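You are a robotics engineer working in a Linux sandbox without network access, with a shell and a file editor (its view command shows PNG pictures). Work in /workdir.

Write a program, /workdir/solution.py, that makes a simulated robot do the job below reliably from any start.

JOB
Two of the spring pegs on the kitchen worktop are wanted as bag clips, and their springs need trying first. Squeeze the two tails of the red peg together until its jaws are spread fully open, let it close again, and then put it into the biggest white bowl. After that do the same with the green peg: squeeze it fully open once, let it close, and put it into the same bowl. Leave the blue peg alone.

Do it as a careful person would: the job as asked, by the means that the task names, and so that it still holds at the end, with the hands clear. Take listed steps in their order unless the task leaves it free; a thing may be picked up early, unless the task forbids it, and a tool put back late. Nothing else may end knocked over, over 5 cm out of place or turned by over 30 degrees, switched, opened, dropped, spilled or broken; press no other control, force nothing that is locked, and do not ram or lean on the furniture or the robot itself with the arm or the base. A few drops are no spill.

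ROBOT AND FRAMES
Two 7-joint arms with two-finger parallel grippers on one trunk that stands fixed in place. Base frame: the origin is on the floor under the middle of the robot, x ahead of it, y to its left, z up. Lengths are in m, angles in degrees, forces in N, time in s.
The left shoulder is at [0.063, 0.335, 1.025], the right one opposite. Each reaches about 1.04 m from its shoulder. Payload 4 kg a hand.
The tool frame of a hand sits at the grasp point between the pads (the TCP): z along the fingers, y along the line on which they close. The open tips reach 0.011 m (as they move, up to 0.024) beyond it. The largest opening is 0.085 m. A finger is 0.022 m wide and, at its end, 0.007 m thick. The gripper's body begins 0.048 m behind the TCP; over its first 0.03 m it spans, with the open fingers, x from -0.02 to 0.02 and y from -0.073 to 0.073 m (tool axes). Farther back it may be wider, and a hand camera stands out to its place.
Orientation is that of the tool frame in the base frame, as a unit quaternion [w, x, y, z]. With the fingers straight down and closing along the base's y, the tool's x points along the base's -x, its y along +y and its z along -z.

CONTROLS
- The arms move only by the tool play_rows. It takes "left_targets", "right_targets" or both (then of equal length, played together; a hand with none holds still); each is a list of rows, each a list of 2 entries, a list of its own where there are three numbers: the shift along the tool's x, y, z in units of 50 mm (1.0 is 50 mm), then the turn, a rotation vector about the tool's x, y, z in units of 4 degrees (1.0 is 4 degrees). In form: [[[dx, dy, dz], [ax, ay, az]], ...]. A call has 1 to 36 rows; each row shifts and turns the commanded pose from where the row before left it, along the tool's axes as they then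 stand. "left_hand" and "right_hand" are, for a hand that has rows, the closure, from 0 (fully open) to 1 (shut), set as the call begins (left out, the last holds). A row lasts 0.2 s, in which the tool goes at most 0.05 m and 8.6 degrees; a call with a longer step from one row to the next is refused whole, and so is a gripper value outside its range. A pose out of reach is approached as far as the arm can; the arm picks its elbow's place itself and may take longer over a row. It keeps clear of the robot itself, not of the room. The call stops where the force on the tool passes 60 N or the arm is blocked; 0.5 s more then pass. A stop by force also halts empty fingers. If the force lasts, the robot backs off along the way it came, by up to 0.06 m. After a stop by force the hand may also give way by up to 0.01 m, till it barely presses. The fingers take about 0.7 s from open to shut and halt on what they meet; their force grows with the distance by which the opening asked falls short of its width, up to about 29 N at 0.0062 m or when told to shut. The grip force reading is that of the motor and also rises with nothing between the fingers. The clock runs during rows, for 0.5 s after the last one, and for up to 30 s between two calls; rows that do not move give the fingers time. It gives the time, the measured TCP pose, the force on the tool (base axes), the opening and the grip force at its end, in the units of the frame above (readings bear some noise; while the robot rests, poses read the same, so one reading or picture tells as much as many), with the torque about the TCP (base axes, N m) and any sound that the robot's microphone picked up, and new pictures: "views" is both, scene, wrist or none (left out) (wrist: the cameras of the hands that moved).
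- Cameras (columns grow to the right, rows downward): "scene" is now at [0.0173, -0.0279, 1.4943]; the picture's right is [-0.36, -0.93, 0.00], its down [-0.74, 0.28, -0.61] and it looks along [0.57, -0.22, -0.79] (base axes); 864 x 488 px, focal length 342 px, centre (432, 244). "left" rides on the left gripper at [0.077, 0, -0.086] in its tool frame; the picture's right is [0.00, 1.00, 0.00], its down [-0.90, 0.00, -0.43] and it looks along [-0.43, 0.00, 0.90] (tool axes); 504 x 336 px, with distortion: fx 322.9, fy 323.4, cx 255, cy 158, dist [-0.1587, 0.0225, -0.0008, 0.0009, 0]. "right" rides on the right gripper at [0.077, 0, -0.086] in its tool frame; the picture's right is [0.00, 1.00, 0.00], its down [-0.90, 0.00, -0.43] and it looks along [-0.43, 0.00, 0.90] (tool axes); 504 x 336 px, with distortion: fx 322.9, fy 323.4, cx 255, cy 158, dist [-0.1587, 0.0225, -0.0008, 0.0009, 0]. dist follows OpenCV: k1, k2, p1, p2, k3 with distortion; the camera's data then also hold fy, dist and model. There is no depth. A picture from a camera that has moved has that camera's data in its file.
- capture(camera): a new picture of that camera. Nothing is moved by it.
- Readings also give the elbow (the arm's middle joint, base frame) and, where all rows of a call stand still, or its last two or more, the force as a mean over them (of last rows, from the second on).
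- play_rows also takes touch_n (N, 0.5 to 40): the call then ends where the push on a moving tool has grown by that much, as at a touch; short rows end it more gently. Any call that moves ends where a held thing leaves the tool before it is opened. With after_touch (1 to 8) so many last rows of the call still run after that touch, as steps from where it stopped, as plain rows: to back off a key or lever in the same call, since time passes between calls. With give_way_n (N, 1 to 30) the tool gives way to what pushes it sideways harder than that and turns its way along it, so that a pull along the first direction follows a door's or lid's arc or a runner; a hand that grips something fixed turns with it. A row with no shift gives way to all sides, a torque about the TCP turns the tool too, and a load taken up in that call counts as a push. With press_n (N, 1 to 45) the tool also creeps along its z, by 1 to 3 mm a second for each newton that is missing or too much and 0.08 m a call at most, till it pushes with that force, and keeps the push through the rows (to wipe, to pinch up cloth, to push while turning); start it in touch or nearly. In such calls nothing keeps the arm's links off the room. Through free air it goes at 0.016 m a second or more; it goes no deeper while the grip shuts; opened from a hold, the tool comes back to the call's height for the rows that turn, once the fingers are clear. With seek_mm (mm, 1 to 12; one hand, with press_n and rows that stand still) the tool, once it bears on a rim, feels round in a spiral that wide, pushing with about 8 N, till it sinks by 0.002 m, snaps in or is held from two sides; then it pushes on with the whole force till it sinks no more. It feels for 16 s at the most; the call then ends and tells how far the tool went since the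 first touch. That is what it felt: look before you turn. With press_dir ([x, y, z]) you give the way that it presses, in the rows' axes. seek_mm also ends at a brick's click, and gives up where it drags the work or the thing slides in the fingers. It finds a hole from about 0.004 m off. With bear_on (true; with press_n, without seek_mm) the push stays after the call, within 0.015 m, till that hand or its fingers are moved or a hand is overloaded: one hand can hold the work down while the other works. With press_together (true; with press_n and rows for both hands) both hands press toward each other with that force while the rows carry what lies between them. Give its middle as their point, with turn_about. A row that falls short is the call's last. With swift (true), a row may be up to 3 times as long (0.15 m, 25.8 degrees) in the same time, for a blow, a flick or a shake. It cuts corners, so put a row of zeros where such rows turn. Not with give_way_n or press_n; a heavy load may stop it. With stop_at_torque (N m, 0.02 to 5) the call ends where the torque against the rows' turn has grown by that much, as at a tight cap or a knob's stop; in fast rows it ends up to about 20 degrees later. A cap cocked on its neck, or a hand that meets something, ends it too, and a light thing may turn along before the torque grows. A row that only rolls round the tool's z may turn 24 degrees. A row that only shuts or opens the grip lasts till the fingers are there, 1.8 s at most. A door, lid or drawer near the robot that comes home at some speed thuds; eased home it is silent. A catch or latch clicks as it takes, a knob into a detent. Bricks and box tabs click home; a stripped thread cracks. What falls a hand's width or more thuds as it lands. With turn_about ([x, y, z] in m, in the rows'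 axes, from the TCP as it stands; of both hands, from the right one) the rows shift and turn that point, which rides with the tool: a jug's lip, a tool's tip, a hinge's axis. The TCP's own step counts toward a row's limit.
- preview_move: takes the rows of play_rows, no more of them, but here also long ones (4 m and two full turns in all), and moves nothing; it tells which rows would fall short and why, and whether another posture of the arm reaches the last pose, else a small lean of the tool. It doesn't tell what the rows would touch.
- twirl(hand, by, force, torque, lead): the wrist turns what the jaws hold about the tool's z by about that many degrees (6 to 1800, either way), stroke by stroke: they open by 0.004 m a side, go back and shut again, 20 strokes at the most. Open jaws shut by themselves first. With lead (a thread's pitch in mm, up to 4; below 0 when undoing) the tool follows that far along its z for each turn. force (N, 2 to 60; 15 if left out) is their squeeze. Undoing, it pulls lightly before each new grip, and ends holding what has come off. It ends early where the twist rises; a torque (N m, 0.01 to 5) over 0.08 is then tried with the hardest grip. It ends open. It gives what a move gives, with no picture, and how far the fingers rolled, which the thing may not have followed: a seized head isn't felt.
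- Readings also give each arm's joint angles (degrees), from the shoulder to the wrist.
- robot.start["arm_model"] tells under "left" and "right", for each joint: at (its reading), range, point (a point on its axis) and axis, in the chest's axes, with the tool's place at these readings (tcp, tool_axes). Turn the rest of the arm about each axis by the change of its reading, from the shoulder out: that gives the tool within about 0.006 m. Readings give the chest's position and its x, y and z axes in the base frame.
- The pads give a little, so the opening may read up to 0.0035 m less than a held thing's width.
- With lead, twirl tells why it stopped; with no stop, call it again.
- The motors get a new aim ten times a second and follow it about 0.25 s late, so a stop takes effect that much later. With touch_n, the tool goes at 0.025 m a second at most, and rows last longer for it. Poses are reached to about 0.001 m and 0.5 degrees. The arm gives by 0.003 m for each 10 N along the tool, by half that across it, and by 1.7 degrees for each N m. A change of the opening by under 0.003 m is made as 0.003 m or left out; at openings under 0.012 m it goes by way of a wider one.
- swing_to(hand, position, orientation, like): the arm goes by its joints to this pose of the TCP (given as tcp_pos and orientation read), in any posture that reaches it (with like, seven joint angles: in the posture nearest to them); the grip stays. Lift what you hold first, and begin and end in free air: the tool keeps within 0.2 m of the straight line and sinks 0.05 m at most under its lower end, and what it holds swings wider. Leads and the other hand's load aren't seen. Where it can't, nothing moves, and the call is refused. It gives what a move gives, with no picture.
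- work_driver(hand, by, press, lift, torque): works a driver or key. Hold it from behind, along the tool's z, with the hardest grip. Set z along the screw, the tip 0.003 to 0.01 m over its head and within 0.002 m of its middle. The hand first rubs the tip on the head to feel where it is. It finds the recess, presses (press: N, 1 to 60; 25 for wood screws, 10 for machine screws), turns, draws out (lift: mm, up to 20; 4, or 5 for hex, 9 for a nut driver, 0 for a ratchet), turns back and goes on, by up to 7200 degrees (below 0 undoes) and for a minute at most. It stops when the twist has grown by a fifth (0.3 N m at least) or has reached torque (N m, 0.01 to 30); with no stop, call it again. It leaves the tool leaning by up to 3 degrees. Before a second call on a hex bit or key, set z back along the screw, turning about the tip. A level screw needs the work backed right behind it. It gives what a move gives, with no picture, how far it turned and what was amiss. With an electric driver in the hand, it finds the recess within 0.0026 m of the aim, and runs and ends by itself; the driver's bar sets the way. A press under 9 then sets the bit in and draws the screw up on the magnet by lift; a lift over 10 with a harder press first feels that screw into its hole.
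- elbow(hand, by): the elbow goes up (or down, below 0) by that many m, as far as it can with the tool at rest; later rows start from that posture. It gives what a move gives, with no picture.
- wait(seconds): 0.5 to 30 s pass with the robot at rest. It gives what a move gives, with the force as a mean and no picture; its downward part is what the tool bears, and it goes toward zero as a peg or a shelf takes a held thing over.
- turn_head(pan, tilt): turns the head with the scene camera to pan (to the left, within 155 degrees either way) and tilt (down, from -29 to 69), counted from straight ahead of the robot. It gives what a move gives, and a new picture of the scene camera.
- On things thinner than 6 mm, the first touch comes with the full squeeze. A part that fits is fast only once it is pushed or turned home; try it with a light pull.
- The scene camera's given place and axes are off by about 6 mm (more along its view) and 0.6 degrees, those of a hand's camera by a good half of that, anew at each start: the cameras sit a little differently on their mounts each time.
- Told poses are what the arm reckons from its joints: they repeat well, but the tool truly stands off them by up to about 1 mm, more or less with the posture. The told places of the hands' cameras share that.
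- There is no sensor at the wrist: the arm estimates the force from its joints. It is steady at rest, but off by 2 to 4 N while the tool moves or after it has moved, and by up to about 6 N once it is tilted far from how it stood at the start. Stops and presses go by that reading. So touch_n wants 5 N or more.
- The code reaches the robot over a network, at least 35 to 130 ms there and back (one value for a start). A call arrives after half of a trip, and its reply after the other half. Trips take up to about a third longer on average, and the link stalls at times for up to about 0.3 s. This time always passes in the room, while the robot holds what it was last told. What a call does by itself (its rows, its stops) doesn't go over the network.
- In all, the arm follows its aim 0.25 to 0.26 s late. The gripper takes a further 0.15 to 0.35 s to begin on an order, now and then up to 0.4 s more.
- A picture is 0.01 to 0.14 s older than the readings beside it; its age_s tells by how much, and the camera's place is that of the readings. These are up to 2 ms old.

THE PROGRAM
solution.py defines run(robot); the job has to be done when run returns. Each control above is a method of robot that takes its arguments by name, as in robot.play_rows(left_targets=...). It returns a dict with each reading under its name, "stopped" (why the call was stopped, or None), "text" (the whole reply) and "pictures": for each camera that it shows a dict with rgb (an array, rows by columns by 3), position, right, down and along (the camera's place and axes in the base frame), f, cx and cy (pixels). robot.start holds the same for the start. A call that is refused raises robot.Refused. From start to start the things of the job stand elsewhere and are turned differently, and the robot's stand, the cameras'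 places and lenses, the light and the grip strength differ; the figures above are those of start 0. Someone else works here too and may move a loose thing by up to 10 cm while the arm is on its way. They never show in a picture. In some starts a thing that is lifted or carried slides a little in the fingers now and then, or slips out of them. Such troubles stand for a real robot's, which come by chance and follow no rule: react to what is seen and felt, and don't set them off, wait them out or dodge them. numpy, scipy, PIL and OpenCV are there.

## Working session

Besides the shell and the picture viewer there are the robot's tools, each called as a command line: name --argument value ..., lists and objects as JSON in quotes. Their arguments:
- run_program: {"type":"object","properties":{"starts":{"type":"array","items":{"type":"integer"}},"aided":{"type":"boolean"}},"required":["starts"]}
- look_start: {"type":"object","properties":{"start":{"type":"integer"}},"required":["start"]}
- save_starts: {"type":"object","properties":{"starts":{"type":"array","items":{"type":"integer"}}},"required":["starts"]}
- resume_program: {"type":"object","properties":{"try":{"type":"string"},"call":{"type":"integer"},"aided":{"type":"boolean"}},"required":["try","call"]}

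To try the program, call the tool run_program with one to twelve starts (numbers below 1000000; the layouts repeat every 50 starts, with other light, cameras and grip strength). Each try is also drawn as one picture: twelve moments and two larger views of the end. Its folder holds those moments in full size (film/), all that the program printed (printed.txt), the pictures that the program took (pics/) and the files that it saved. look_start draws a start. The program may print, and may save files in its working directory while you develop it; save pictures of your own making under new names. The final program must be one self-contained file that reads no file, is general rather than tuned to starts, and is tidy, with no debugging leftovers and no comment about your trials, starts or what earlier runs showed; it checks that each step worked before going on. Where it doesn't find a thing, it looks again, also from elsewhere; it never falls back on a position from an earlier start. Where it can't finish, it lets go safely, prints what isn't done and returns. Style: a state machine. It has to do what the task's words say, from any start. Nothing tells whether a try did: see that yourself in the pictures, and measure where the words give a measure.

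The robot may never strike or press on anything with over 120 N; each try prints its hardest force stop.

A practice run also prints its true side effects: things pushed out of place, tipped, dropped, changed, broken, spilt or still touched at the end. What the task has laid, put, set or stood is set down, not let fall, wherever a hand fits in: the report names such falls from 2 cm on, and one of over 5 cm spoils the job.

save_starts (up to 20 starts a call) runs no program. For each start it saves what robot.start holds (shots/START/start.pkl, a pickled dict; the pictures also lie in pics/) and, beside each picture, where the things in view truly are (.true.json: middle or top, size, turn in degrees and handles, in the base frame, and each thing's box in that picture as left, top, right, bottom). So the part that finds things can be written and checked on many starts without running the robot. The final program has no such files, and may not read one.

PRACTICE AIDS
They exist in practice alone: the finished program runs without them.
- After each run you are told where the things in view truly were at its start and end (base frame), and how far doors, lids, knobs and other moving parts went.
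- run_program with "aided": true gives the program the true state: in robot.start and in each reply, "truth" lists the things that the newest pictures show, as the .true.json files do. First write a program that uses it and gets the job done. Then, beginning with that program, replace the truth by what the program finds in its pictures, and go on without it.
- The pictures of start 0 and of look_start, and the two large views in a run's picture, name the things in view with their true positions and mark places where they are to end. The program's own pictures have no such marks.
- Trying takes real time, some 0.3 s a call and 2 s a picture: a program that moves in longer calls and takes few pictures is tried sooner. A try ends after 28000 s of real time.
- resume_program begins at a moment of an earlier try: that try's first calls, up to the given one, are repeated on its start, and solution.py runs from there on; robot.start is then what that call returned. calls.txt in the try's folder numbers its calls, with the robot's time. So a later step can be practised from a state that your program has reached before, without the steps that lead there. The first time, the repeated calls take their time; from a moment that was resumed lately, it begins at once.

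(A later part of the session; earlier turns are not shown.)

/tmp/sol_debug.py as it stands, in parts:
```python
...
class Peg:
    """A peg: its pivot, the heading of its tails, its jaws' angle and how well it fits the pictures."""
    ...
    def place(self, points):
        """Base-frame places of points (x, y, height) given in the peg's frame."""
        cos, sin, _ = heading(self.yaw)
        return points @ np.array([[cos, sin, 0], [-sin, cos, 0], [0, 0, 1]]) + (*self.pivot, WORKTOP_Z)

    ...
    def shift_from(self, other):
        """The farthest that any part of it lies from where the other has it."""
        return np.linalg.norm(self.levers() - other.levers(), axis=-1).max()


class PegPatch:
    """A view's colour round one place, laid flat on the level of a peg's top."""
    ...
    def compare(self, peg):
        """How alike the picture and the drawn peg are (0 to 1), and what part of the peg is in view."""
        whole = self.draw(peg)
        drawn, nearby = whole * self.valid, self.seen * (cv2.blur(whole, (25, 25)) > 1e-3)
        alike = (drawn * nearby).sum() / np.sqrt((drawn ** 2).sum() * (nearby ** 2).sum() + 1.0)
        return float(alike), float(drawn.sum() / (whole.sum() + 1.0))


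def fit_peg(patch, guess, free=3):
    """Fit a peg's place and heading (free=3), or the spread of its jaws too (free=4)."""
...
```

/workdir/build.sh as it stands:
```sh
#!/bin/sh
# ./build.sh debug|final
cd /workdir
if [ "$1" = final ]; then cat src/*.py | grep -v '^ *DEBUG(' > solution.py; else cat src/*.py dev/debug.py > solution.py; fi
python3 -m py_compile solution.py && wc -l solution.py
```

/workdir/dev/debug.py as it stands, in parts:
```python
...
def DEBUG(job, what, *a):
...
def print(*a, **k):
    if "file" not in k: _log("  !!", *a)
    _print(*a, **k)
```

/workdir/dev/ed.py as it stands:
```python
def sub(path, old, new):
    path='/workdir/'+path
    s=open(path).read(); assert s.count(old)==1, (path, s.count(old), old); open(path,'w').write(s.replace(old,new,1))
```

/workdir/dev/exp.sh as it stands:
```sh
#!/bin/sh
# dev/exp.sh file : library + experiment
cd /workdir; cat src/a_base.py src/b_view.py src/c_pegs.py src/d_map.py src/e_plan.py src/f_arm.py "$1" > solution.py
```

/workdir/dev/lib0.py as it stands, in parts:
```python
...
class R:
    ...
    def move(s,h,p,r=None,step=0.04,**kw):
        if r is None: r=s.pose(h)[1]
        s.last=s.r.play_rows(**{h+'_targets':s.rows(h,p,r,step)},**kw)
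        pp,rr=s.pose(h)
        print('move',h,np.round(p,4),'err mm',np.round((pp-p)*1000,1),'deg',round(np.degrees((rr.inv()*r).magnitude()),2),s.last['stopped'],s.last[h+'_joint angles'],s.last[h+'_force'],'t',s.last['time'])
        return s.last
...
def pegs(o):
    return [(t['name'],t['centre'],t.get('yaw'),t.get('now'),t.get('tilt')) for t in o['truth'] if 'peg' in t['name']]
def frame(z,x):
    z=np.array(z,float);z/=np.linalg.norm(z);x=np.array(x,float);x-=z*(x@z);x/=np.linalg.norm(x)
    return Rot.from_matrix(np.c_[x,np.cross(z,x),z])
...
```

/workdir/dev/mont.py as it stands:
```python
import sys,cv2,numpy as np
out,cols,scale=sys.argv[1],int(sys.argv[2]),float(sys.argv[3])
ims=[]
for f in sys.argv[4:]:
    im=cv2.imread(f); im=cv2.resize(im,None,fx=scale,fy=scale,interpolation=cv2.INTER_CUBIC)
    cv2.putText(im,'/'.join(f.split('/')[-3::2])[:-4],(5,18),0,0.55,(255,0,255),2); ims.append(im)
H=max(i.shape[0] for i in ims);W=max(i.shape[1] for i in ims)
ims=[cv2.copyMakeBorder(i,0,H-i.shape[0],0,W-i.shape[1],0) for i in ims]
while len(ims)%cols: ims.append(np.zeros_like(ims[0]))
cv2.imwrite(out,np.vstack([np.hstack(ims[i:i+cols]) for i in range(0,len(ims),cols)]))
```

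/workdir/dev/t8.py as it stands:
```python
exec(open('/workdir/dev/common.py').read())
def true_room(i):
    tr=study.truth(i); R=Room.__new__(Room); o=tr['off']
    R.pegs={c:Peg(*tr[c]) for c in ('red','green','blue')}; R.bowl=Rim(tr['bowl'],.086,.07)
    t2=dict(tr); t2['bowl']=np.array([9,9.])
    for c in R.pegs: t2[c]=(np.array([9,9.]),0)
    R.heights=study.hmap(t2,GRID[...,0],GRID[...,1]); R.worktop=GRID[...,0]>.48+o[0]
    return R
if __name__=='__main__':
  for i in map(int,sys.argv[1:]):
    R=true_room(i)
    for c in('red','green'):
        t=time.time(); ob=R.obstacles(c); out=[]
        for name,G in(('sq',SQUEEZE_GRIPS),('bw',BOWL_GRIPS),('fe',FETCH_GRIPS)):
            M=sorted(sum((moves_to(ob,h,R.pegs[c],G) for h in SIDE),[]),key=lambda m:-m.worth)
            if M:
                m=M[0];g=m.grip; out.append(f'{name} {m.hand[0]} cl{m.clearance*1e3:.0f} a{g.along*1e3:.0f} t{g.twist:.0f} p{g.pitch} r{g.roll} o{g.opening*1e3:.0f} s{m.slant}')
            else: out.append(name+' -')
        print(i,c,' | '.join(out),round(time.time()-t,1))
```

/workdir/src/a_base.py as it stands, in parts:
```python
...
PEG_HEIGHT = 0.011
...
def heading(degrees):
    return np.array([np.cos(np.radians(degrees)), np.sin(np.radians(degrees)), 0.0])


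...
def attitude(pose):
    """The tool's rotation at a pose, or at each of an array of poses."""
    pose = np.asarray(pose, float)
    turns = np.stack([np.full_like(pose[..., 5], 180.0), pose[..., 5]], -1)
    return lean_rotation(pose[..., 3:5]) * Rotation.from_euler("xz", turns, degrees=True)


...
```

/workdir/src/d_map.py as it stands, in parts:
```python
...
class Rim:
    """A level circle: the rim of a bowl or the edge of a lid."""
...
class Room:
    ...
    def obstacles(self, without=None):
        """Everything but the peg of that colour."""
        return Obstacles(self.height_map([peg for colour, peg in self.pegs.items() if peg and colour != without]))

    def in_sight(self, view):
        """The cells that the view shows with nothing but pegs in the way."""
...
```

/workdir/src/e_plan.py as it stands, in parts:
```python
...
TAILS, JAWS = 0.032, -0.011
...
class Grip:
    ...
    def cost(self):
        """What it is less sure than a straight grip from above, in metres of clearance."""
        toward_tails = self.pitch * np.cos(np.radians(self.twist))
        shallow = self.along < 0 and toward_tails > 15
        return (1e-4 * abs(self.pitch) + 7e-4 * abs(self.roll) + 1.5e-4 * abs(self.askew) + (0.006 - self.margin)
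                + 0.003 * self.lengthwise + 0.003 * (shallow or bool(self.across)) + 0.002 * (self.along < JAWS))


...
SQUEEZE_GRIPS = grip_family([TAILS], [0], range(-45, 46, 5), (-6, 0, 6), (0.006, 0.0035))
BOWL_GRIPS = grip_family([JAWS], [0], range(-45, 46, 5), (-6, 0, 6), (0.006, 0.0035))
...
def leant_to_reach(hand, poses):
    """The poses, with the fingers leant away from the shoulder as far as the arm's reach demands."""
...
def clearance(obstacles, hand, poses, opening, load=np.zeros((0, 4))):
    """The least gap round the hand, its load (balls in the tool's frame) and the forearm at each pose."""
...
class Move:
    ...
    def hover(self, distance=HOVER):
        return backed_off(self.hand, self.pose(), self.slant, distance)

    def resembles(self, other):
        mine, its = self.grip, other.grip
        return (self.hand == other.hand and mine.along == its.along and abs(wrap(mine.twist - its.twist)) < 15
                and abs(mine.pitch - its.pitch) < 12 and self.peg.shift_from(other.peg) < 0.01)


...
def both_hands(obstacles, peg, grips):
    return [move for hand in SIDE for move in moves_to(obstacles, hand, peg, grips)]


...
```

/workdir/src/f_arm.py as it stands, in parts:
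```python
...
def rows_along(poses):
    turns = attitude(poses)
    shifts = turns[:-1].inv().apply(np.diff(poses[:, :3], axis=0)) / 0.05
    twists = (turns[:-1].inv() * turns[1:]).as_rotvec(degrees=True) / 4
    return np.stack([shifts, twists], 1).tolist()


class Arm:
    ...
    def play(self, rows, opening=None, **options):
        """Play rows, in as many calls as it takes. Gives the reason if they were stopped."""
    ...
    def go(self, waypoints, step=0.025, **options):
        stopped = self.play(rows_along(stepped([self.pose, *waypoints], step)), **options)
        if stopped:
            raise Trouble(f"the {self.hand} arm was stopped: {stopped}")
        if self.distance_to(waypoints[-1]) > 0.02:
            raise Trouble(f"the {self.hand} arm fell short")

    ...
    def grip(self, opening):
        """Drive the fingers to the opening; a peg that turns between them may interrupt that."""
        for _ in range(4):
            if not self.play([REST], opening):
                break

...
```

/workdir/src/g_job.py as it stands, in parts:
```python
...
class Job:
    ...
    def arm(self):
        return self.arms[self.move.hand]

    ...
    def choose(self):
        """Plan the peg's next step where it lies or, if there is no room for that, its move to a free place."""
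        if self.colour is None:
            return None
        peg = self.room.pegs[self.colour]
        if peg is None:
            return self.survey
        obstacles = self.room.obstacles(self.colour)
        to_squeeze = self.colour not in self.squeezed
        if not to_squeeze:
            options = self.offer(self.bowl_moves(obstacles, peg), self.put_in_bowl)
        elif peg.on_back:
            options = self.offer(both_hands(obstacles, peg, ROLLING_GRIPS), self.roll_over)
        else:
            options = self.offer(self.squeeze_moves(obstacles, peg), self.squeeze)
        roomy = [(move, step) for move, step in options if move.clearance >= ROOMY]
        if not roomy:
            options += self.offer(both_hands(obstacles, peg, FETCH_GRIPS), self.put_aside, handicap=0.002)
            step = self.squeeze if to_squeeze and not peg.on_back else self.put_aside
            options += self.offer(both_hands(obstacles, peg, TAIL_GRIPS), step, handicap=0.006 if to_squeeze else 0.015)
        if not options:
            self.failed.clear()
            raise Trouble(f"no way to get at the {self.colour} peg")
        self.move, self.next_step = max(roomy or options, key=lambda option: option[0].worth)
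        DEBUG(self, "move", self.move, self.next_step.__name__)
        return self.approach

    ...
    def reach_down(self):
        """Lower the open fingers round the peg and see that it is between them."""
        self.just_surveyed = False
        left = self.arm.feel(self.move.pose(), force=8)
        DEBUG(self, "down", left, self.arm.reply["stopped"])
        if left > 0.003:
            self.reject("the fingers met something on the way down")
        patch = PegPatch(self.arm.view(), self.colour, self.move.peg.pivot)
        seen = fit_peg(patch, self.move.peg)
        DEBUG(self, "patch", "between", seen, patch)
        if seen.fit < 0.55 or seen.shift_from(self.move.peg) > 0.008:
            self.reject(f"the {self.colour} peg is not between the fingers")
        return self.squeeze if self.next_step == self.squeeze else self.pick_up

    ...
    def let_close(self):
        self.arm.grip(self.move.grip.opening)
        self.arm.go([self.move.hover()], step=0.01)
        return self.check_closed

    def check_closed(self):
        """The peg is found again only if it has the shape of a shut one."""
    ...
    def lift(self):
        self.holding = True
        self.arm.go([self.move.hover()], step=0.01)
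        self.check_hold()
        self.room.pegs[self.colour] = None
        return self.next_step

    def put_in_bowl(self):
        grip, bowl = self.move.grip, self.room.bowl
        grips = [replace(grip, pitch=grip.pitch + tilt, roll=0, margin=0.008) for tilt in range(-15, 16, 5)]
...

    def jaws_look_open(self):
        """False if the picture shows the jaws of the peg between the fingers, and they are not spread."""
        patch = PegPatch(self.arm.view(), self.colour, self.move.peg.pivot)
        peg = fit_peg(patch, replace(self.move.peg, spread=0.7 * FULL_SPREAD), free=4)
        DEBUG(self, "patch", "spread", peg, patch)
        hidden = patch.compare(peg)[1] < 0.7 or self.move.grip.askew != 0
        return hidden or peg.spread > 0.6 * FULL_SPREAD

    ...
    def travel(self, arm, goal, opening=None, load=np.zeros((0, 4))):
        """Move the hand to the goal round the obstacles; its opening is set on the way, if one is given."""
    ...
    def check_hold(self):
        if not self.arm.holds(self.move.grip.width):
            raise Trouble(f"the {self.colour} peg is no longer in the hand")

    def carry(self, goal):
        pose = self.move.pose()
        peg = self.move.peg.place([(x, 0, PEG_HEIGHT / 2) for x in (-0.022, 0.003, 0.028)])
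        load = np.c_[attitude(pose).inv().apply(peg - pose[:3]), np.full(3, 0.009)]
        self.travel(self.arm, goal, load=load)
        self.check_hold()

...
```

```bash
cd /workdir && for d in runs/0{14,15,16,17,18,19,20,21,22,24,25,26}_*; do [ -f $d/log.txt ] && python3 dev/brief.py $d | grep -E '^ put_aside' | sed -E "s/ @[^ ]+//; s/ aside [lr] a.*@[^ ]+/ ->/; s/b#[0-9]+[^ ]+ //; s/^ put_aside/$(basename $d)/" ; done | sort -k3,3 -k4,4 | cut -c1-100
```

```text
022_start19 l a-11 t-150 p10 r0 cl15.6 LOOK(True,26) 
024_start55 r a-11 t-150 p40 r0 cl12.4 d1 g13.6 -> d1 
022_start19 l a-11 t-160 p10 r0 cl12.4 LOOK(True,49) d1 g14.0 -> d72!LEFT 
017_start15 l a-11 t-180 p0 r0 cl19.9 d1 g14.0 -> d0 
026_start28 l a-11 t-180 p0 r0 cl27.4 d0 g14.3 !! the left arm was stopped: row 9 (left hand): the h
026_start30 l a-11 t-180 p10 r0 cl19.7 d0 g14.0 -> d1 
025_start13 l a-11 t-20 p10 r0 cl21.3 d0 g15.2 -> d1 
026_start31 l a-11 t0 p10 r-6 cl12.3 d1 g14.5 -> d2 
022_start16 l a-11 t10 p40 r0 cl18.7 d1 g13.3 -> d0 
026_start30 l a-11 t160 p40 r0 cl10.5 d1 g14.0 -> d1 
022_start57 r a-11 t20 p60 r0 cl10.5 d1 g12.7 -> d2 LOOK(True,12) 
021_start5 l a-11 t30 p-20 r0 cl12.4 d1 g14.4 -> d0 
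018_start0 l a-20 t0 p0 r0 cl21.7 d1 g12.2 -> d37!LEFT 
014_start7 r a-20 t10 p60 r0 cl10.9 d1 g11.2 -> !! the right arm was stopped: row 11 (right hand): t
026_start31 l a-20 t20 p20 r0 cl13.7 d1 g0.0 !! the fingers did not get hold of the red peg 
026_start31 l a-20 t30 p30 r0 cl7.0 d8! !! the fingers met something on the way down 
020_start5 l a32 t160 p50 r0 cl4.8 BACK d1 g11.2 -> d1 
021_start5 r a32 t170 p40 r0 cl2.5 BACK d1 g11.2 -> d1 
014_start5 r a4 t-105 p40 r0 cl16.8 d2 g63.7 -> !! the right arm was stopped: row 2 (right hand): th
017_start1 r a4 t-105 p0 r0 cl20.2 d1 g63.7 -> d1 
025_start26 l a4 t-82 p40 r0 cl22.4 d1 g63.2 -> d1 
014_start4 l a4 t-90 p40 r0 cl28.5 d1 g61.9 -> d1 
014_start4 l a4 t-90 p40 r0 cl28.9 d1 g48.2 !! the fingers did not get hold of the green peg 
022_start19 l a4 t-90 p10 r0 cl19.7 d1 g62.0 -> d1 
022_start2 l a4 t-90 p30 r0 cl-0.2 d0 g62.1 -> d0 
014_start7 l a4 t-98 p10 r0 cl12.2 LOOK(True,37) 
014_start7 l a4 t-98 p10 r0 cl12.4 LOOK(True,24) d1 g63.2 -> d0 
022_start57 l a4 t-98 p10 r0 cl12.1 d0 g63.2 -> d1 
025_start14 l a4 t75 p30 r0 cl0.3 d1 g48.8 !! the fingers did not get hold of the green peg 
025_start14 l a4 t82 p40 r0 cl-5.0 d0 g62.7 -> d2 
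017_start12 l a4 t90 p10 r0 cl20.8 d2 g62.1 -> d1 
017_start15 l a4 t90 p-20 r0 cl23.8 d1 g61.9 -> d2 
024_start9 l a4 t90 p-20 r0 cl17.7 d1 g61.9 -> d1 
```

```bash
cd /workdir && python3 - <<'E'
exec(open('/workdir/dev/ed.py').read())
sub('src/e_plan.py','0.002 * (self.along < JAWS))','0.009 * (self.along < JAWS))')
sub('src/e_plan.py','''    def resembles(self, other):
''','''    def load(self):
        """The held peg as balls in the tool's frame."""
        pose, middles = self.pose(), self.peg.place([(x, 0, PEG_HEIGHT / 2) for x in (-0.022, 0.003, 0.028)])
        return np.c_[attitude(pose).inv().apply(middles - pose[:3]), np.full(3, 0.009)]

    def lifted(self, obstacles):
        """Where to lift the peg to: back along the way down, or aside of that if the peg would brush something."""
        def merit(end):
            poses = np.linspace(self.pose(), end, 9)[1:]
            empty = clearance(obstacles, self.hand, poses, self.grip.opening)
            loaded = clearance(obstacles, self.hand, poses, self.grip.opening, self.load())
            return min(empty.min(), self.clearance, 0.005) + np.minimum(loaded, 0.002).mean()

        shifts = [np.zeros(6)] + [np.r_[0.03 * heading(way), 0, 0, 0] for way in range(0, 360, 45)]
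        return max(leant_to_reach(self.hand, self.hover() + shifts), key=merit)

    def resembles(self, other):
''')
sub('src/g_job.py','''        self.arm.go([self.move.hover()], step=0.01)
        self.check_hold()
        self.room.pegs[self.colour] = None
''','''        self.room.pegs[self.colour] = None
        DEBUG(self, "lifted", (self.move.lifted(self.room.obstacles()) - self.move.hover()).round(3).tolist())
        self.arm.go([self.move.lifted(self.room.obstacles())], step=0.01)
        self.check_hold()
''')
sub('src/g_job.py','''        pose = self.move.pose()
        peg = self.move.peg.place([(x, 0, PEG_HEIGHT / 2) for x in (-0.022, 0.003, 0.028)])
        load = np.c_[attitude(pose).inv().apply(peg - pose[:3]), np.full(3, 0.009)]
        self.travel(self.arm, goal, load=load)
''','''        self.travel(self.arm, goal, load=self.move.load())
''')
sub('src/g_job.py','''        patch = PegPatch(self.arm.view(), self.colour, self.move.peg.pivot)
        seen = fit_peg(patch, self.move.peg)
        DEBUG(self, "patch", "between", seen, patch)
        if seen.fit < 0.55 or seen.shift_from(self.move.peg) > 0.008:
''','''        if not self.looks_between_fingers():
''')
sub('src/g_job.py','''    def jaws_look_open(self):
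        """False if the picture shows the jaws of the peg between the fingers, and they are not spread."""
        patch = PegPatch(self.arm.view(), self.colour, self.move.peg.pivot)
''','''    def close_up(self):
        view = self.arm.view()
        return PegPatch(view, self.colour, self.move.peg.pivot, self.room.in_sight(view))

    def looks_between_fingers(self):
        """False if the picture shows the place between the fingers, and the peg is not there."""
        patch = self.close_up()
        peg = fit_peg(patch, self.move.peg)
        DEBUG(self, "patch", "between", peg, patch)
        hidden = patch.compare(self.move.peg)[1] < 0.3
        return hidden or (peg.fit > 0.55 and peg.shift_from(self.move.peg) < 0.008)

    def jaws_look_open(self):
        """False if the picture shows the jaws of the peg between the fingers, and they are not spread."""
        patch = self.close_up()
''')
sub('dev/brief.py',"""fit (\\S+) vis \\S+ shift (\\S+)',l): out.append(f'b#{m[1]}({m[2]},{m[3]})')""","""fit (\\S+) vis (\\S+) shift (\\S+)',l): out.append(f'b({m[2]},v{m[3]},{m[4]})')
        elif l.startswith('  lifted') and l.count('0.0,')<5: out.append(l.strip())""")
E
./build.sh debug; awk 'length>120{print FILENAME": "FNR": "length}' src/*.py
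cat > dev/t17.py <<'E'
exec(open('/workdir/dev/t8.py').read().split("if __name__")[0])
for i in range(20):
    R=true_room(i); o=[]
    for c in('red','green'):
        ob=R.obstacles(c)
        for G in(SQUEEZE_GRIPS,BOWL_GRIPS):
            M=both_hands(ob,R.pegs[c],G)
            if M:
                m=max(M,key=lambda m:m.worth); t=time.time(); d=m.lifted(ob)-m.hover()
                if abs(d).max()>1e-6: o.append((c,round(m.clearance*1e3),d.round(3).tolist()))
    if o: print(i,o)
print(time.time()-t)
R=true_room(8); R.bowl=Rim(np.array([.5925,-.058]),.086,.068); R.pegs['green']=None; R.pegs['red']=Peg(np.array([.6519,.0281]),89.3); ob=R.obstacles('red')
m=max(both_hands(ob,R.pegs['red'],SQUEEZE_GRIPS),key=lambda m:m.worth); print(m.grip,m.clearance,(m.lifted(ob)-m.hover()).round(3))
E
python3 dev/t17.py
```

```text
1376 solution.py
1 [('red', -4, [-0.021, -0.021, 0.0, 0.0, 0.0, 0.0])]
4 [('green', -9, [-0.03, 0.0, 0.0, 0.0, 0.0, 0.0])]
7 [('red', -7, [0.021, -0.021, 0.0, 0.0, 0.0, 0.0]), ('green', -1, [-0.021, 0.021, 0.0, 0.0, 0.0, 0.0])]
16 [('red', -6, [-0.03, 0.0, 0.0, 0.0, 0.0, 0.0])]
19 [('red', -7, [0.021, 0.021, 0.0, 0.0, 0.0, 0.0]), ('green', -9, [0.0, -0.03, 0.0, 0.0, 0.0, 0.0]), ('green', -4, [0.021, -0.021, 0.0, 2.277, -0.462, 0.0])]
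0.012530803680419922
Grip(along=0.032, twist=-180.0, pitch=10, roll=0, margin=0.006) 0.023150550305843353 [0.021 0.021 0.    0.    0.    0.   ]
```

run_program --starts '[32,31,14,55]'

```text
start 32: the program ran to its end; ended at 179 s after 88 calls; force stops 0; side effects: none; picture: runs/027_start32/film.png
truly, at the start (base frame, m): first peg lever middle [0.689, 0.112, 0.915], turned to -0.0 degrees (shut 0.0, open 24.0); clothes peg middle [0.682, 0.12, 0.915], turned 49.0 degrees; noodle bowl middle [0.593, -0.058, 0.946], turned -99.0 degrees; fifth peg lever middle [0.584, 0.112, 0.915], turned to -0.0 degrees (shut 0.0, open 24.0); clothes peg middle [0.593, 0.116, 0.915], turned -57.0 degrees; clothes peg middle [0.539, 0.064, 0.915], turned 180.0 degrees; fourth peg lever middle [0.541, 0.075, 0.915], turned to -0.0 degrees (shut 0.0, open 24.0); dipping dish middle [0.58, 0.3, 0.927], turned 180.0 degrees; mango cube middle [0.612, -0.313, 0.925], turned -171.0 degrees; dipping sauce bottle lid middle [0.7, 0.3, 1.073], turned -90.0 degrees; mango cube middle [0.613, -0.348, 0.925], turned -176.0 degrees; mango cube middle [0.65, -0.312, 0.925], turned -169.0 degrees; mango plate middle [0.63, -0.33, 0.919], turned 171.0 degrees; dish sponge middle [0.545, 0.45, 0.925]
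truly, at the end (base frame, m): first peg lever middle [0.588, -0.057, 0.919], turned to -0.0 degrees (shut 0.0, open 24.0); clothes peg middle [0.599, -0.057, 0.919], turned -80.0 degrees; noodle bowl middle [0.593, -0.058, 0.946], turned -99.0 degrees; fifth peg lever middle [0.59, -0.062, 0.93], turned to -0.0 degrees (shut 0.0, open 24.0); clothes peg middle [0.596, -0.053, 0.93], turned -21.0 degrees; dish sponge middle [0.545, 0.45, 0.925]; dipping dish middle [0.58, 0.3, 0.927], turned 180.0 degrees; green scouring sponge middle [0.545, 0.63, 0.922]; mango cube middle [0.613, -0.348, 0.925], turned -176.0 degrees; dipping sauce bottle lid middle [0.7, 0.3, 1.073], turned -90.0 degrees; mango cube middle [0.612, -0.313, 0.925], turned -171.0 degrees; mango plate middle [0.63, -0.33, 0.919], turned 171.0 degrees; mango cube middle [0.649, -0.349, 0.925], turned 180.0 degrees; mango cube middle [0.65, -0.312, 0.925], turned -169.0 degrees; dipping sauce bottle middle [0.7, 0.3, 0.994], turned -90.0 degrees
truly, parts that move: first peg lever turns from 0 (shut) to 24 (open) degrees: -0 at the start, -0 to 24 on the way, -0 at the end; fifth peg lever turns from 0 (shut) to 24 (open) degrees: -0 at the start, -0 to 24 on the way, -0 at the end; fourth peg lever turns from 0 (shut) to 24 (open) degrees: -0 at the start, -0 to -0 on the way, -0 at the end; steamer switch slides from 0 (shut) to 2 (open) mm: -0 at the start, -0 to -0 on the way, -0 at the end; blender speed dial turns from 0 (shut) to 120 (open) degrees: 0 at the start, 0 to 0 on the way, 0 at the end; blender drive turns from 0 (shut) to 180 (open) degrees: -0 at the start, -0 to -0 on the way, -0 at the end

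start 31: the program ran to its end; ended at 369 s after 176 calls; force stops 0; side effects: none; picture: runs/027_start31/film.png
truly, at the start (base frame, m): first peg lever middle [0.812, 0.219, 0.915], turned to -0.0 degrees (shut 0.0, open 24.0); clothes peg middle [0.817, 0.228, 0.915], turned -21.0 degrees; noodle bowl middle [0.584, -0.099, 0.946], turned 10.0 degrees; fifth peg lever middle [0.625, 0.173, 0.915], turned to -0.0 degrees (shut 0.0, open 24.0); clothes peg middle [0.616, 0.168, 0.915], turned 129.0 degrees; dipping dish middle [0.58, 0.3, 0.927], turned 180.0 degrees; dipping sauce bottle lid middle [0.7, 0.3, 1.073], turned -90.0 degrees; clothes peg middle [0.539, 0.064, 0.915], turned 180.0 degrees; fourth peg lever middle [0.541, 0.075, 0.915], turned to -0.0 degrees (shut 0.0, open 24.0); dish sponge middle [0.545, 0.45, 0.925]; dipping sauce bottle middle [0.7, 0.3, 0.994], turned -90.0 degrees; mango cube middle [0.612, -0.313, 0.925], turned -171.0 degrees; mango cube middle [0.65, -0.312, 0.925], turned -169.0 degrees; mango cube middle [0.613, -0.348, 0.925], turned -176.0 degrees; mango plate middle [0.63, -0.33, 0.919], turned 171.0 degrees
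truly, at the end (base frame, m): first peg lever middle [0.587, -0.094, 0.919], turned to -0.0 degrees (shut 0.0, open 24.0); clothes peg middle [0.579, -0.101, 0.919], turned -60.0 degrees; noodle bowl middle [0.584, -0.099, 0.946], turned 10.0 degrees; fifth peg lever middle [0.581, -0.094, 0.93], turned to -0.0 degrees (shut 0.0, open 24.0); clothes peg middle [0.579, -0.105, 0.93], turned 180.0 degrees; dish sponge middle [0.545, 0.45, 0.925]; dipping dish middle [0.58, 0.3, 0.927], turned 180.0 degrees; green scouring sponge middle [0.545, 0.63, 0.922]; mango cube middle [0.613, -0.348, 0.925], turned -176.0 degrees; dipping sauce bottle lid middle [0.7, 0.3, 1.073], turned -90.0 degrees; mango cube middle [0.612, -0.313, 0.925], turned -171.0 degrees; mango plate middle [0.63, -0.33, 0.919], turned 171.0 degrees; mango cube middle [0.649, -0.349, 0.925], turned 180.0 degrees; mango cube middle [0.65, -0.312, 0.925], turned -169.0 degrees; dipping sauce bottle middle [0.7, 0.3, 0.994], turned -90.0 degrees
truly, parts that move: first peg lever turns from 0 (shut) to 24 (open) degrees: -0 at the start, -0 to 24 on the way, -0 at the end; fifth peg lever turns from 0 (shut) to 24 (open) degrees: -0 at the start, -0 to 24 on the way, -0 at the end; fourth peg lever turns from 0 (shut) to 24 (open) degrees: -0 at the start, -0 to -0 on the way, -0 at the end; steamer switch slides from 0 (shut) to 2 (open) mm: -0 at the start, -0 to -0 on the way, -0 at the end; blender speed dial turns from 0 (shut) to 120 (open) degrees: 0 at the start, 0 to 0 on the way, 0 at the end; blender drive turns from 0 (shut) to 180 (open) degrees: -0 at the start, -0 to -0 on the way, -0 at the end
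Trouble: the left arm was stopped: stopped in row 5 (left hand): the held thing left the tool; the commanded pose is now the measured one
Trouble: the left arm was stopped: stopped in row 5 (left hand): the held thing left the tool; the commanded pose is now the measured one

start 14: the program ran to its end; ended at 163 s after 82 calls; force stops 0; side effects: none; picture: runs/027_start14/film.png
truly, at the start (base frame, m): first peg lever middle [0.682, 0.189, 0.915], turned to -0.0 degrees (shut 0.0, open 24.0); clothes peg middle [0.692, 0.192, 0.915], turned -62.0 degrees; noodle bowl middle [0.618, -0.078, 0.946], turned 176.0 degrees; fifth peg lever middle [0.773, 0.165, 0.915], turned to -0.0 degrees (shut 0.0, open 24.0); clothes peg middle [0.781, 0.158, 0.915], turned -122.0 degrees; dipping dish middle [0.63, 0.3, 0.927], turned -180.0 degrees; clothes peg middle [0.589, 0.064, 0.915], turned -180.0 degrees; fourth peg lever middle [0.591, 0.075, 0.915], turned to -0.0 degrees (shut 0.0, open 24.0); dish sponge middle [0.595, 0.45, 0.925]; dipping sauce bottle lid middle [0.75, 0.3, 1.073], turned -90.0 degrees; dipping sauce bottle middle [0.75, 0.3, 0.994], turned -90.0 degrees; mango cube middle [0.662, -0.313, 0.925], turned -171.0 degrees
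truly, at the end (base frame, m): first peg lever middle [0.611, -0.08, 0.919], turned to -0.0 degrees (shut 0.0, open 24.0); clothes peg middle [0.621, -0.077, 0.919], turned -60.0 degrees; noodle bowl middle [0.618, -0.078, 0.946], turned 176.0 degrees; fifth peg lever middle [0.611, -0.082, 0.93], turned to -0.0 degrees (shut 0.0, open 24.0); clothes peg middle [0.619, -0.088, 0.93], turned -120.0 degrees; dish sponge middle [0.595, 0.45, 0.925]; dipping dish middle [0.63, 0.3, 0.927], turned -180.0 degrees; green scouring sponge middle [0.595, 0.63, 0.922]; mango cube middle [0.663, -0.348, 0.925], turned -176.0 degrees; mango cube middle [0.662, -0.313, 0.925], turned -171.0 degrees; dipping sauce bottle lid middle [0.75, 0.3, 1.073], turned -90.0 degrees; mango plate middle [0.68, -0.33, 0.919], turned 171.0 degrees; mango cube middle [0.699, -0.349, 0.925], turned 180.0 degrees
truly, parts that move: first peg lever turns from 0 (shut) to 24 (open) degrees: -0 at the start, -0 to 24 on the way, -0 at the end; fifth peg lever turns from 0 (shut) to 24 (open) degrees: -0 at the start, -0 to 24 on the way, -0 at the end; fourth peg lever turns from 0 (shut) to 24 (open) degrees: -0 at the start, -0 to -0 on the way, -0 at the end; steamer switch slides from 0 (shut) to 2 (open) mm: -0 at the start, -0 to -0 on the way, -0 at the end; blender speed dial turns from 0 (shut) to 120 (open) degrees: 0 at the start, 0 to 0 on the way, 0 at the end; blender drive turns from 0 (shut) to 180 (open) degrees: -0 at the start, -0 to -0 on the way, -0 at the end

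start 55: the program ran to its end; ended at 372 s after 161 calls; force stops 0; side effects: clothes peg was let fall 2 cm into its place; picture: runs/027_start55/film.png
truly, at the start (base frame, m): first peg lever middle [0.89, -0.132, 0.915], turned to -0.0 degrees (shut 0.0, open 24.0); clothes peg middle [0.892, -0.143, 0.915], turned -163.0 degrees; noodle bowl middle [0.671, -0.203, 0.946], turned 23.0 degrees; fifth peg lever middle [0.722, 0.146, 0.915], turned to -0.0 degrees (shut 0.0, open 24.0); clothes peg middle [0.724, 0.135, 0.915], turned -156.0 degrees; fourth peg lever middle [0.591, -0.025, 0.915], turned to -0.0 degrees (shut 0.0, open 24.0); clothes peg middle [0.589, -0.036, 0.915], turned -180.0 degrees; dipping dish middle [0.63, 0.2, 0.927], turned -180.0 degrees; dish sponge middle [0.595, 0.35, 0.925]
truly, at the end (base frame, m): noodle bowl middle [0.671, -0.203, 0.946], turned 23.0 degrees; fifth peg lever middle [0.722, 0.146, 0.915], turned to -0.0 degrees (shut 0.0, open 24.0); clothes peg middle [0.724, 0.135, 0.915], turned -156.0 degrees; dish sponge middle [0.595, 0.35, 0.925]; green scouring sponge middle [0.595, 0.53, 0.922]; mango cube middle [0.662, -0.413, 0.925], turned -171.0 degrees; mango cube middle [0.663, -0.448, 0.925], turned -176.0 degrees; mango plate middle [0.68, -0.43, 0.919], turned 171.0 degrees; mango cube middle [0.699, -0.449, 0.925], turned 180.0 degrees; mango cube middle [0.7, -0.412, 0.925], turned -169.0 degrees
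truly, parts that move: first peg lever turns from 0 (shut) to 24 (open) degrees: -0 at the start, -0 to 24 on the way, -0 at the end; fifth peg lever turns from 0 (shut) to 24 (open) degrees: -0 at the start, -0 to -0 on the way, -0 at the end; fourth peg lever turns from 0 (shut) to 24 (open) degrees: -0 at the start, -0 to -0 on the way, -0 at the end; steamer switch slides from 0 (shut) to 2 (open) mm: -0 at the start, -0 to -0 on the way, -0 at the end; blender speed dial turns from 0 (shut) to 120 (open) degrees: 0 at the start, 0 to 0 on the way, 0 at the end; blender drive turns from 0 (shut) to 180 (open) degrees: -0 at the start, -0 to -0 on the way, -0 at the end
Trouble: the left arm was stopped: stopped in row 3 (left hand): the held thing left the tool; the commanded pose is now the measured one
Trouble: no way to get at the red peg
Trouble: no way to get at the red peg
Trouble: no way to get at the red peg
Trouble: no way to get at the red peg
Trouble: no way to get at the red peg
Trouble: no way to get at the red peg
Trouble: no way to get at the red peg
Trouble: no way to get at the red peg
Not done: the red peg is not in the bowl.
Not done: the green peg has not been squeezed open.
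Not done: the green peg is not in the bowl.
```

```bash
cd /workdir && python3 dev/brief.py runs/027_start{31,55} | cut -c1-260 | uniq | head -24; sed -n 1,26p runs/027_start55/log.txt | grep -v tops | cut -c1-250; P=runs/027_start55/pics; ls $P/*.png | sed -n '18,36p' | xargs -n1 basename | tr '\n' ' '
```

```text
=== runs/027_start31 
[14s SURVEY] 
 put_aside l a-11 t20 p30 r0 cl9.7 @0.81,0.22,-21 d1 b(0.88,v1.00,0.6) g13.2 aside l a-11 t0 p30 r0 cl29.5 @0.65,0.07,-40 !! the left arm was stopped: row 5 (left hand): the held thing left the tool 
[72s SURVEY] 
 put_aside l a32 t-170 p50 r0 cl7.0 @0.80,0.31,-122 BACK d0 b(0.97,v1.00,0.8) g11.2 aside l a32 t-180 p50 r0 cl19.9 @0.65,0.06,100 d3 
 roll_over l a4 t-90 p0 r0 cl13.9 @0.65,0.06,100 BACK d1 b(0.95,v1.00,1.2) g60.7 aside l a4 t-90 p60 r0 cl11.5 @0.65,0.06,40 d1 
 squeeze l a32 t-180 p0 r0 cl34.4 @0.65,0.07,40 d1 b(0.94,v1.00,0.5) SQ(9.6,23.0,v0.89) 
 put_in_bowl l a-11 t0 p0 r0 cl33.8 @0.65,0.06,40 d1 b(0.88,v1.00,1.1) g14.5 down l a-11 t0 p0 r0 cl7.2 d1 
 squeeze l a32 t-180 p0 r0 cl34.4 @0.62,0.17,130 d1 b(0.87,v1.00,0.5) SQ(9.6,19.8,v0.84) 
 put_in_bowl l a-11 t-180 p0 r0 cl33.8 @0.62,0.17,130 d0 b(0.84,v1.00,0.4) g14.5 down l a-11 t-180 p0 r0 cl9.0 !! the left arm was stopped: row 5 (left hand): the held thing left the tool 
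[287s SURVEY] 
 put_in_bowl l a-11 t-180 p10 r0 cl14.0 @0.60,0.08,133 d0 b(0.85,v1.00,0.6) g13.9 down l a-11 t-180 p10 r0 cl9.0 d9!
=== runs/027_start55 
[14s SURVEY] 
 squeeze l a32 t150 p50 r0 cl3.4 @0.89,-0.14,-163 d1 b(0.90,v0.81,1.8) SQ(7.6,13.6,v0.65) lifted [-0.03, 0.0, 0.0, 0.0, 0.0, 0.0] !! the left arm was stopped: row 3 (left hand): the held thing left the tool 
[73s SURVEY] !! no way to get at the red peg 
[118s SURVEY] !! no way to get at the red peg 
[151s SURVEY] !! no way to get at the red peg 
[189s SURVEY] !! no way to get at the red peg 
[228s SURVEY] !! no way to get at the red peg 
[262s SURVEY] !! no way to get at the red peg 
[299s SURVEY] !! no way to get at the red peg 
[338s SURVEY] !! no way to get at the red peg 
[372s SURVEY] !! Not done: the red peg is not in the bowl. !! Not done: the green peg has not been squeezed open. !! Not done: the green peg is not in the bowl.
0s get_ready red
14s survey red
  room True ([0.6696, -0.2026], 0.0864, 0.0708) {'red': '(0.8909,-0.1371) yaw -163.2 spr 0.0 fit 7.87', 'green': '(0.7245,0.1408) yaw -156.8 spr 0.0 fit 6.68', 'blue': '(0.5910,-0.0298) yaw -180.4 spr 0.0 fit 5.63'}
44s choose red
  squeeze: left a32 t150 p50 r0 o36 slant0.0 cl3.4 worth-14.1 (0.8909,-0.1371) yaw -163.2 spr 0.0 fit 7.87 [0.851, -0.141, 0.934, 48.674, -11.439, -13.225]
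44s approach red
  route [[0.36, 0.44, 1.2, 10.0, -0.0, 0.0], [0.84, -0.14, 1.03, 51.0, -13.0, -13.0], [0.85, -0.14, 1.02, 51.0, -13.0, -13.0]]
  look ok=True surprise=4 bowl [ 0.6696 -0.2026] 0.90 red (0.8925,-0.1378) yaw -163.2 spr 0.0 fit 0.97 joints [-136.7, -65.3, -135.8, 28.4, -28.4, 41.9, -15.2]
60s reach_down red
  down 0.0008 None
  between#2 w 0.0368 f 0.2 spr 0.0 fit 0.90 vis 0.81 shift 1.8
67s squeeze red
  spread#3 w 0.0076 f 36.7 spr 13.6 fit 0.72 vis 0.65 shift 15.9
69s lift red
  lifted [-0.03, 0.0, 0.0, 0.0, 0.0, 0.0]
  !! Trouble: the left arm was stopped: stopped in row 3 (left hand): the held thing left the tool; the commanded pose is now the measured one
71s recover red
73s survey red
  route [[0.84, -0.14, 1.05, 51.0, -13.0, -13.0], [0.46, -0.14, 1.05, 51.0, -13.0, -13.0], [0.36, 0.44, 1.2, 10.0, 0.0, 0.0], [0.36, 0.44, 1.2, 10.0, 0.0, 0.0], [0.36, 0.44, 1.2, 10.0, 0.0, 0.0]]
  room True ([0.67, -0.2025], 0.0866, 0.0693) {'red': '(0.9436,-0.1290) yaw -162.2 BACK spr 0.0 fit 5.20', 'green': '(0.7235,0.1411) yaw -156.4 spr 0.0 fit 6.89', 'blue': '(0.5907,-0.0296) yaw -180.3 spr 0.0 fit 5.73'}
118s choose red
  !! Trouble: no way to get at the red peg
118s recover red
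118s survey red
031_left.png 035_left.png 037_left.png 046_left.png 048_left.png 049_left.png 050_left.png 052_left.png 053_left.png 054_left.png 057_right.png 058_right.png 060_right.png 061_right.png 062_right.png 063_right.png 065_right.png 067_left.png 069_left.png 
```

```bash
cd /workdir && P=runs/027_start55/pics; python3 dev/mont.py /tmp/m.png 3 1.0 $P/031_left.png $P/035_left.png $P/037_left.png $(ls runs/024_start55/pics/*.png | sed -n '20,21p') $P/062_right.png; sed -n 5,16p runs/024_start55/log.txt | cut -c1-220
```

```text
43s choose red
  squeeze: left a32 t150 p50 r0 o36 slant0.0 cl3.4 worth-14.1 (0.8906,-0.1375) yaw -163.1 spr 0.0 fit 7.82 [0.851, -0.141, 0.934, 48.689, -11.375, -13.15]
43s approach red
  route [[0.36, 0.44, 1.2, 10.0, 0.0, 0.0], [0.84, -0.14, 1.03, 51.0, -13.0, -13.0], [0.85, -0.14, 1.02, 51.0, -13.0, -13.0]]
  look ok=True surprise=20 bowl [ 0.6695 -0.203 ] 0.90 red (0.8927,-0.1376) yaw -163.3 spr 0.0 fit 0.97 joints [-136.0, -66.4, -131.4, 27.3, -32.4, 43.0, -15.4]
59s reach_down red
  down 0.0004 None
  between#3 w 0.0368 f 0.1 spr 0.0 fit 0.91 vis 1.00 shift 0.7
65s squeeze red
  spread#4 w 0.0076 f 36.6 spr 20.1 fit 0.67 vis 0.83 shift 14.4
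68s lift red
70s put_aside red
```

View /tmp/m.png

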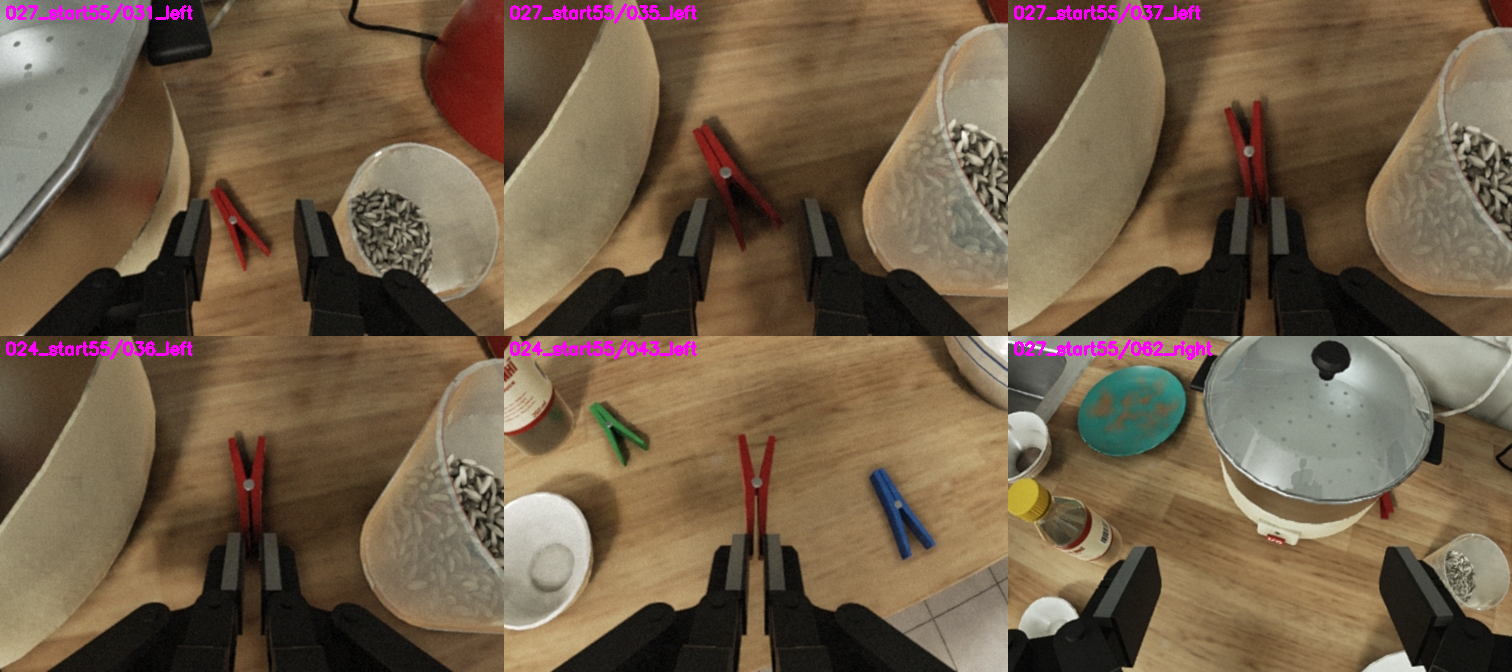

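```bash
cd /workdir && sed -n 22,30p runs/027_start55/calls.txt; grep -n '^2[78][0-9]s' runs/027_start31/log.txt; awk '$2>278 && $2<290' runs/027_start31/calls.txt; cat > dev/e7.py <<'E'

def run(robot):
    a=Arm(robot,'left'); p=a.pose.copy()
    goal=np.array([0.82,-0.14,1.02,51,-13,-13.])
    for k in range(1,9):
        s=a.play(rows_along(np.array([a.pose,p+(goal-p)*k/8])),views='wrist')
        print(k,s,a.width,a.reply['left_grip_force'],a.reply['left_force'],a.pose.round(3))
        if s: break
E
dev/exp.sh dev/e7.py
```

```text
22 60.4 s play_rows
23 64.9 s play_rows
24 66.1 s play_rows
25 66.9 s play_rows
26 68.6 s play_rows
27 69.4 s play_rows
28 70.6 s play_rows
29 73.1 s play_rows
30 73.3 s preview_move
105:270s check_closed green
107:271s choose green
109:271s approach green
112:274s reach_down green
115:281s pick_up green
117:282s lift green
119:285s put_in_bowl green
123:287s recover green
124:287s survey green
130 278.8 s play_rows
131 280.1 s play_rows
132 281.0 s play_rows
133 282.3 s play_rows
134 284.9 s play_rows
135 285.3 s preview_move
136 287.0 s play_rows
137 287.2 s preview_move
```

resume_program --try "027_start55" --call 27

```text
start 55: the program ran to its end; ended at 70 s after 1 calls; force stops 0; side effects: none; picture: runs/028_start55/film.png
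truly, at the start (base frame, m): first peg lever middle [0.89, -0.132, 0.915], turned to -0.0 degrees (shut 0.0, open 24.0); clothes peg middle [0.892, -0.143, 0.915], turned -163.0 degrees; noodle bowl middle [0.671, -0.203, 0.946], turned 23.0 degrees; fifth peg lever middle [0.722, 0.146, 0.915], turned to -0.0 degrees (shut 0.0, open 24.0); clothes peg middle [0.724, 0.135, 0.915], turned -156.0 degrees; fourth peg lever middle [0.591, -0.025, 0.915], turned to -0.0 degrees (shut 0.0, open 24.0); clothes peg middle [0.589, -0.036, 0.915], turned -180.0 degrees; dipping dish middle [0.63, 0.2, 0.927], turned -180.0 degrees; dish sponge middle [0.595, 0.35, 0.925]
truly, at the end (base frame, m): first peg lever middle [0.943, -0.134, 0.915], turned to -0.0 degrees (shut 0.0, open 24.0); clothes peg middle [0.938, -0.124, 0.916], turned -164.0 degrees; noodle bowl middle [0.671, -0.203, 0.946], turned 23.0 degrees; fifth peg lever middle [0.722, 0.146, 0.915], turned to -0.0 degrees (shut 0.0, open 24.0); clothes peg middle [0.724, 0.135, 0.915], turned -156.0 degrees; rice cup middle [0.85, -0.23, 0.953], turned -167.0 degrees; electric steamer middle [0.938, -0.01, 0.953], turned -90.0 degrees; steamer tier middle [0.94, -0.01, 1.033], turned -90.0 degrees; steamer lid middle [0.94, -0.01, 1.099], turned -90.0 degrees; electric steamer cord middle [1.057, -0.157, 0.989]; blender cord middle [1.045, -0.294, 0.991]; blender speed dial middle [0.857, -0.42, 0.995], turned to 0.0 degrees (shut 0.0, open 120.0); blender middle [0.95, -0.42, 0.985], turned -90.0 degrees; electric steamer plug middle [1.1, -0.197, 1.1], turned -90.0 degrees; mango cube middle [0.7, -0.412, 0.925], turned -169.0 degrees; blender plug middle [1.1, -0.263, 1.1], turned -90.0 degrees
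truly, parts that move: first peg lever turns from 0 (shut) to 24 (open) degrees: -0 at the start, -0 to 24 on the way, -0 at the end; fifth peg lever turns from 0 (shut) to 24 (open) degrees: -0 at the start, -0 to -0 on the way, -0 at the end; fourth peg lever turns from 0 (shut) to 24 (open) degrees: -0 at the start, -0 to -0 on the way, -0 at the end; steamer switch slides from 0 (shut) to 2 (open) mm: -0 at the start, -0 to -0 on the way, -0 at the end; blender speed dial turns from 0 (shut) to 120 (open) degrees: 0 at the start, 0 to 0 on the way, 0 at the end
1 stopped in row 1 (left hand): the held thing left the tool; the commanded pose is now the measured one 0.0 28.9 [1.5, -0.5, -0.3] [  0.848  -0.142   0.945  48.951 -11.75  -12.946]
```

```bash
cd /workdir && cat > dev/e8.py <<'E'

def run(robot):
    robot.wait(seconds=1)
E
dev/exp.sh dev/e8.py
```

```text
(no output)
```

resume_program --try "027_start31" --call 136

```text
start 31: the program ran to its end; ended at 289 s after 1 calls; force stops 0; side effects: none; picture: runs/029_start31/film.png
truly, at the start (base frame, m): first peg lever middle [0.812, 0.219, 0.915], turned to -0.0 degrees (shut 0.0, open 24.0); clothes peg middle [0.817, 0.228, 0.915], turned -21.0 degrees; noodle bowl middle [0.584, -0.099, 0.946], turned 10.0 degrees; fifth peg lever middle [0.625, 0.173, 0.915], turned to -0.0 degrees (shut 0.0, open 24.0); clothes peg middle [0.616, 0.168, 0.915], turned 129.0 degrees; dipping dish middle [0.58, 0.3, 0.927], turned 180.0 degrees; dipping sauce bottle lid middle [0.7, 0.3, 1.073], turned -90.0 degrees; clothes peg middle [0.539, 0.064, 0.915], turned 180.0 degrees; fourth peg lever middle [0.541, 0.075, 0.915], turned to -0.0 degrees (shut 0.0, open 24.0); dish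 sponge middle [0.545, 0.45, 0.925]; dipping sauce bottle middle [0.7, 0.3, 0.994], turned -90.0 degrees; mango cube middle [0.612, -0.313, 0.925], turned -171.0 degrees; mango cube middle [0.65, -0.312, 0.925], turned -169.0 degrees; mango cube middle [0.613, -0.348, 0.925], turned -176.0 degrees; mango plate middle [0.63, -0.33, 0.919], turned 171.0 degrees
truly, at the end (base frame, m): first peg lever middle [0.587, -0.094, 0.919], turned to -0.0 degrees (shut 0.0, open 24.0); clothes peg middle [0.579, -0.101, 0.919], turned -60.0 degrees; noodle bowl middle [0.584, -0.099, 0.946], turned 10.0 degrees; fifth peg lever middle [0.607, 0.087, 0.915], turned to -0.0 degrees (shut 0.0, open 24.0); clothes peg middle [0.598, 0.082, 0.916], turned 133.0 degrees; clothes peg middle [0.539, 0.064, 0.915], turned 180.0 degrees; fourth peg lever middle [0.541, 0.075, 0.915], turned to -0.0 degrees (shut 0.0, open 24.0); steamer switch middle [0.777, 0.09, 0.945], slid to -0.0 (shut 0.0, open 0.002); dipping sauce bottle lid middle [0.7, 0.3, 1.073], turned -90.0 degrees; dipping sauce bottle middle [0.7, 0.3, 0.994], turned -90.0 degrees; dipping dish middle [0.58, 0.3, 0.927], turned 180.0 degrees; rice cup middle [0.8, -0.13, 0.953], turned -167.0 degrees; steamer tier middle [0.89, 0.09, 1.033], turned -90.0 degrees; steamer lid middle [0.89, 0.09, 1.099], turned -90.0 degrees; electric steamer middle [0.888, 0.09, 0.953], turned -90.0 degrees; mango cube middle [0.613, -0.348, 0.925], turned -176.0 degrees
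truly, parts that move: first peg lever turns from 0 (shut) to 24 (open) degrees: -0 at the start, -0 to 24 on the way, -0 at the end; fifth peg lever turns from 0 (shut) to 24 (open) degrees: -0 at the start, -0 to 24 on the way, -0 at the end; fourth peg lever turns from 0 (shut) to 24 (open) degrees: -0 at the start, -0 to -0 on the way, -0 at the end; steamer switch slides from 0 (shut) to 2 (open) mm: -0 at the start, -0 to -0 on the way, -0 at the end
```

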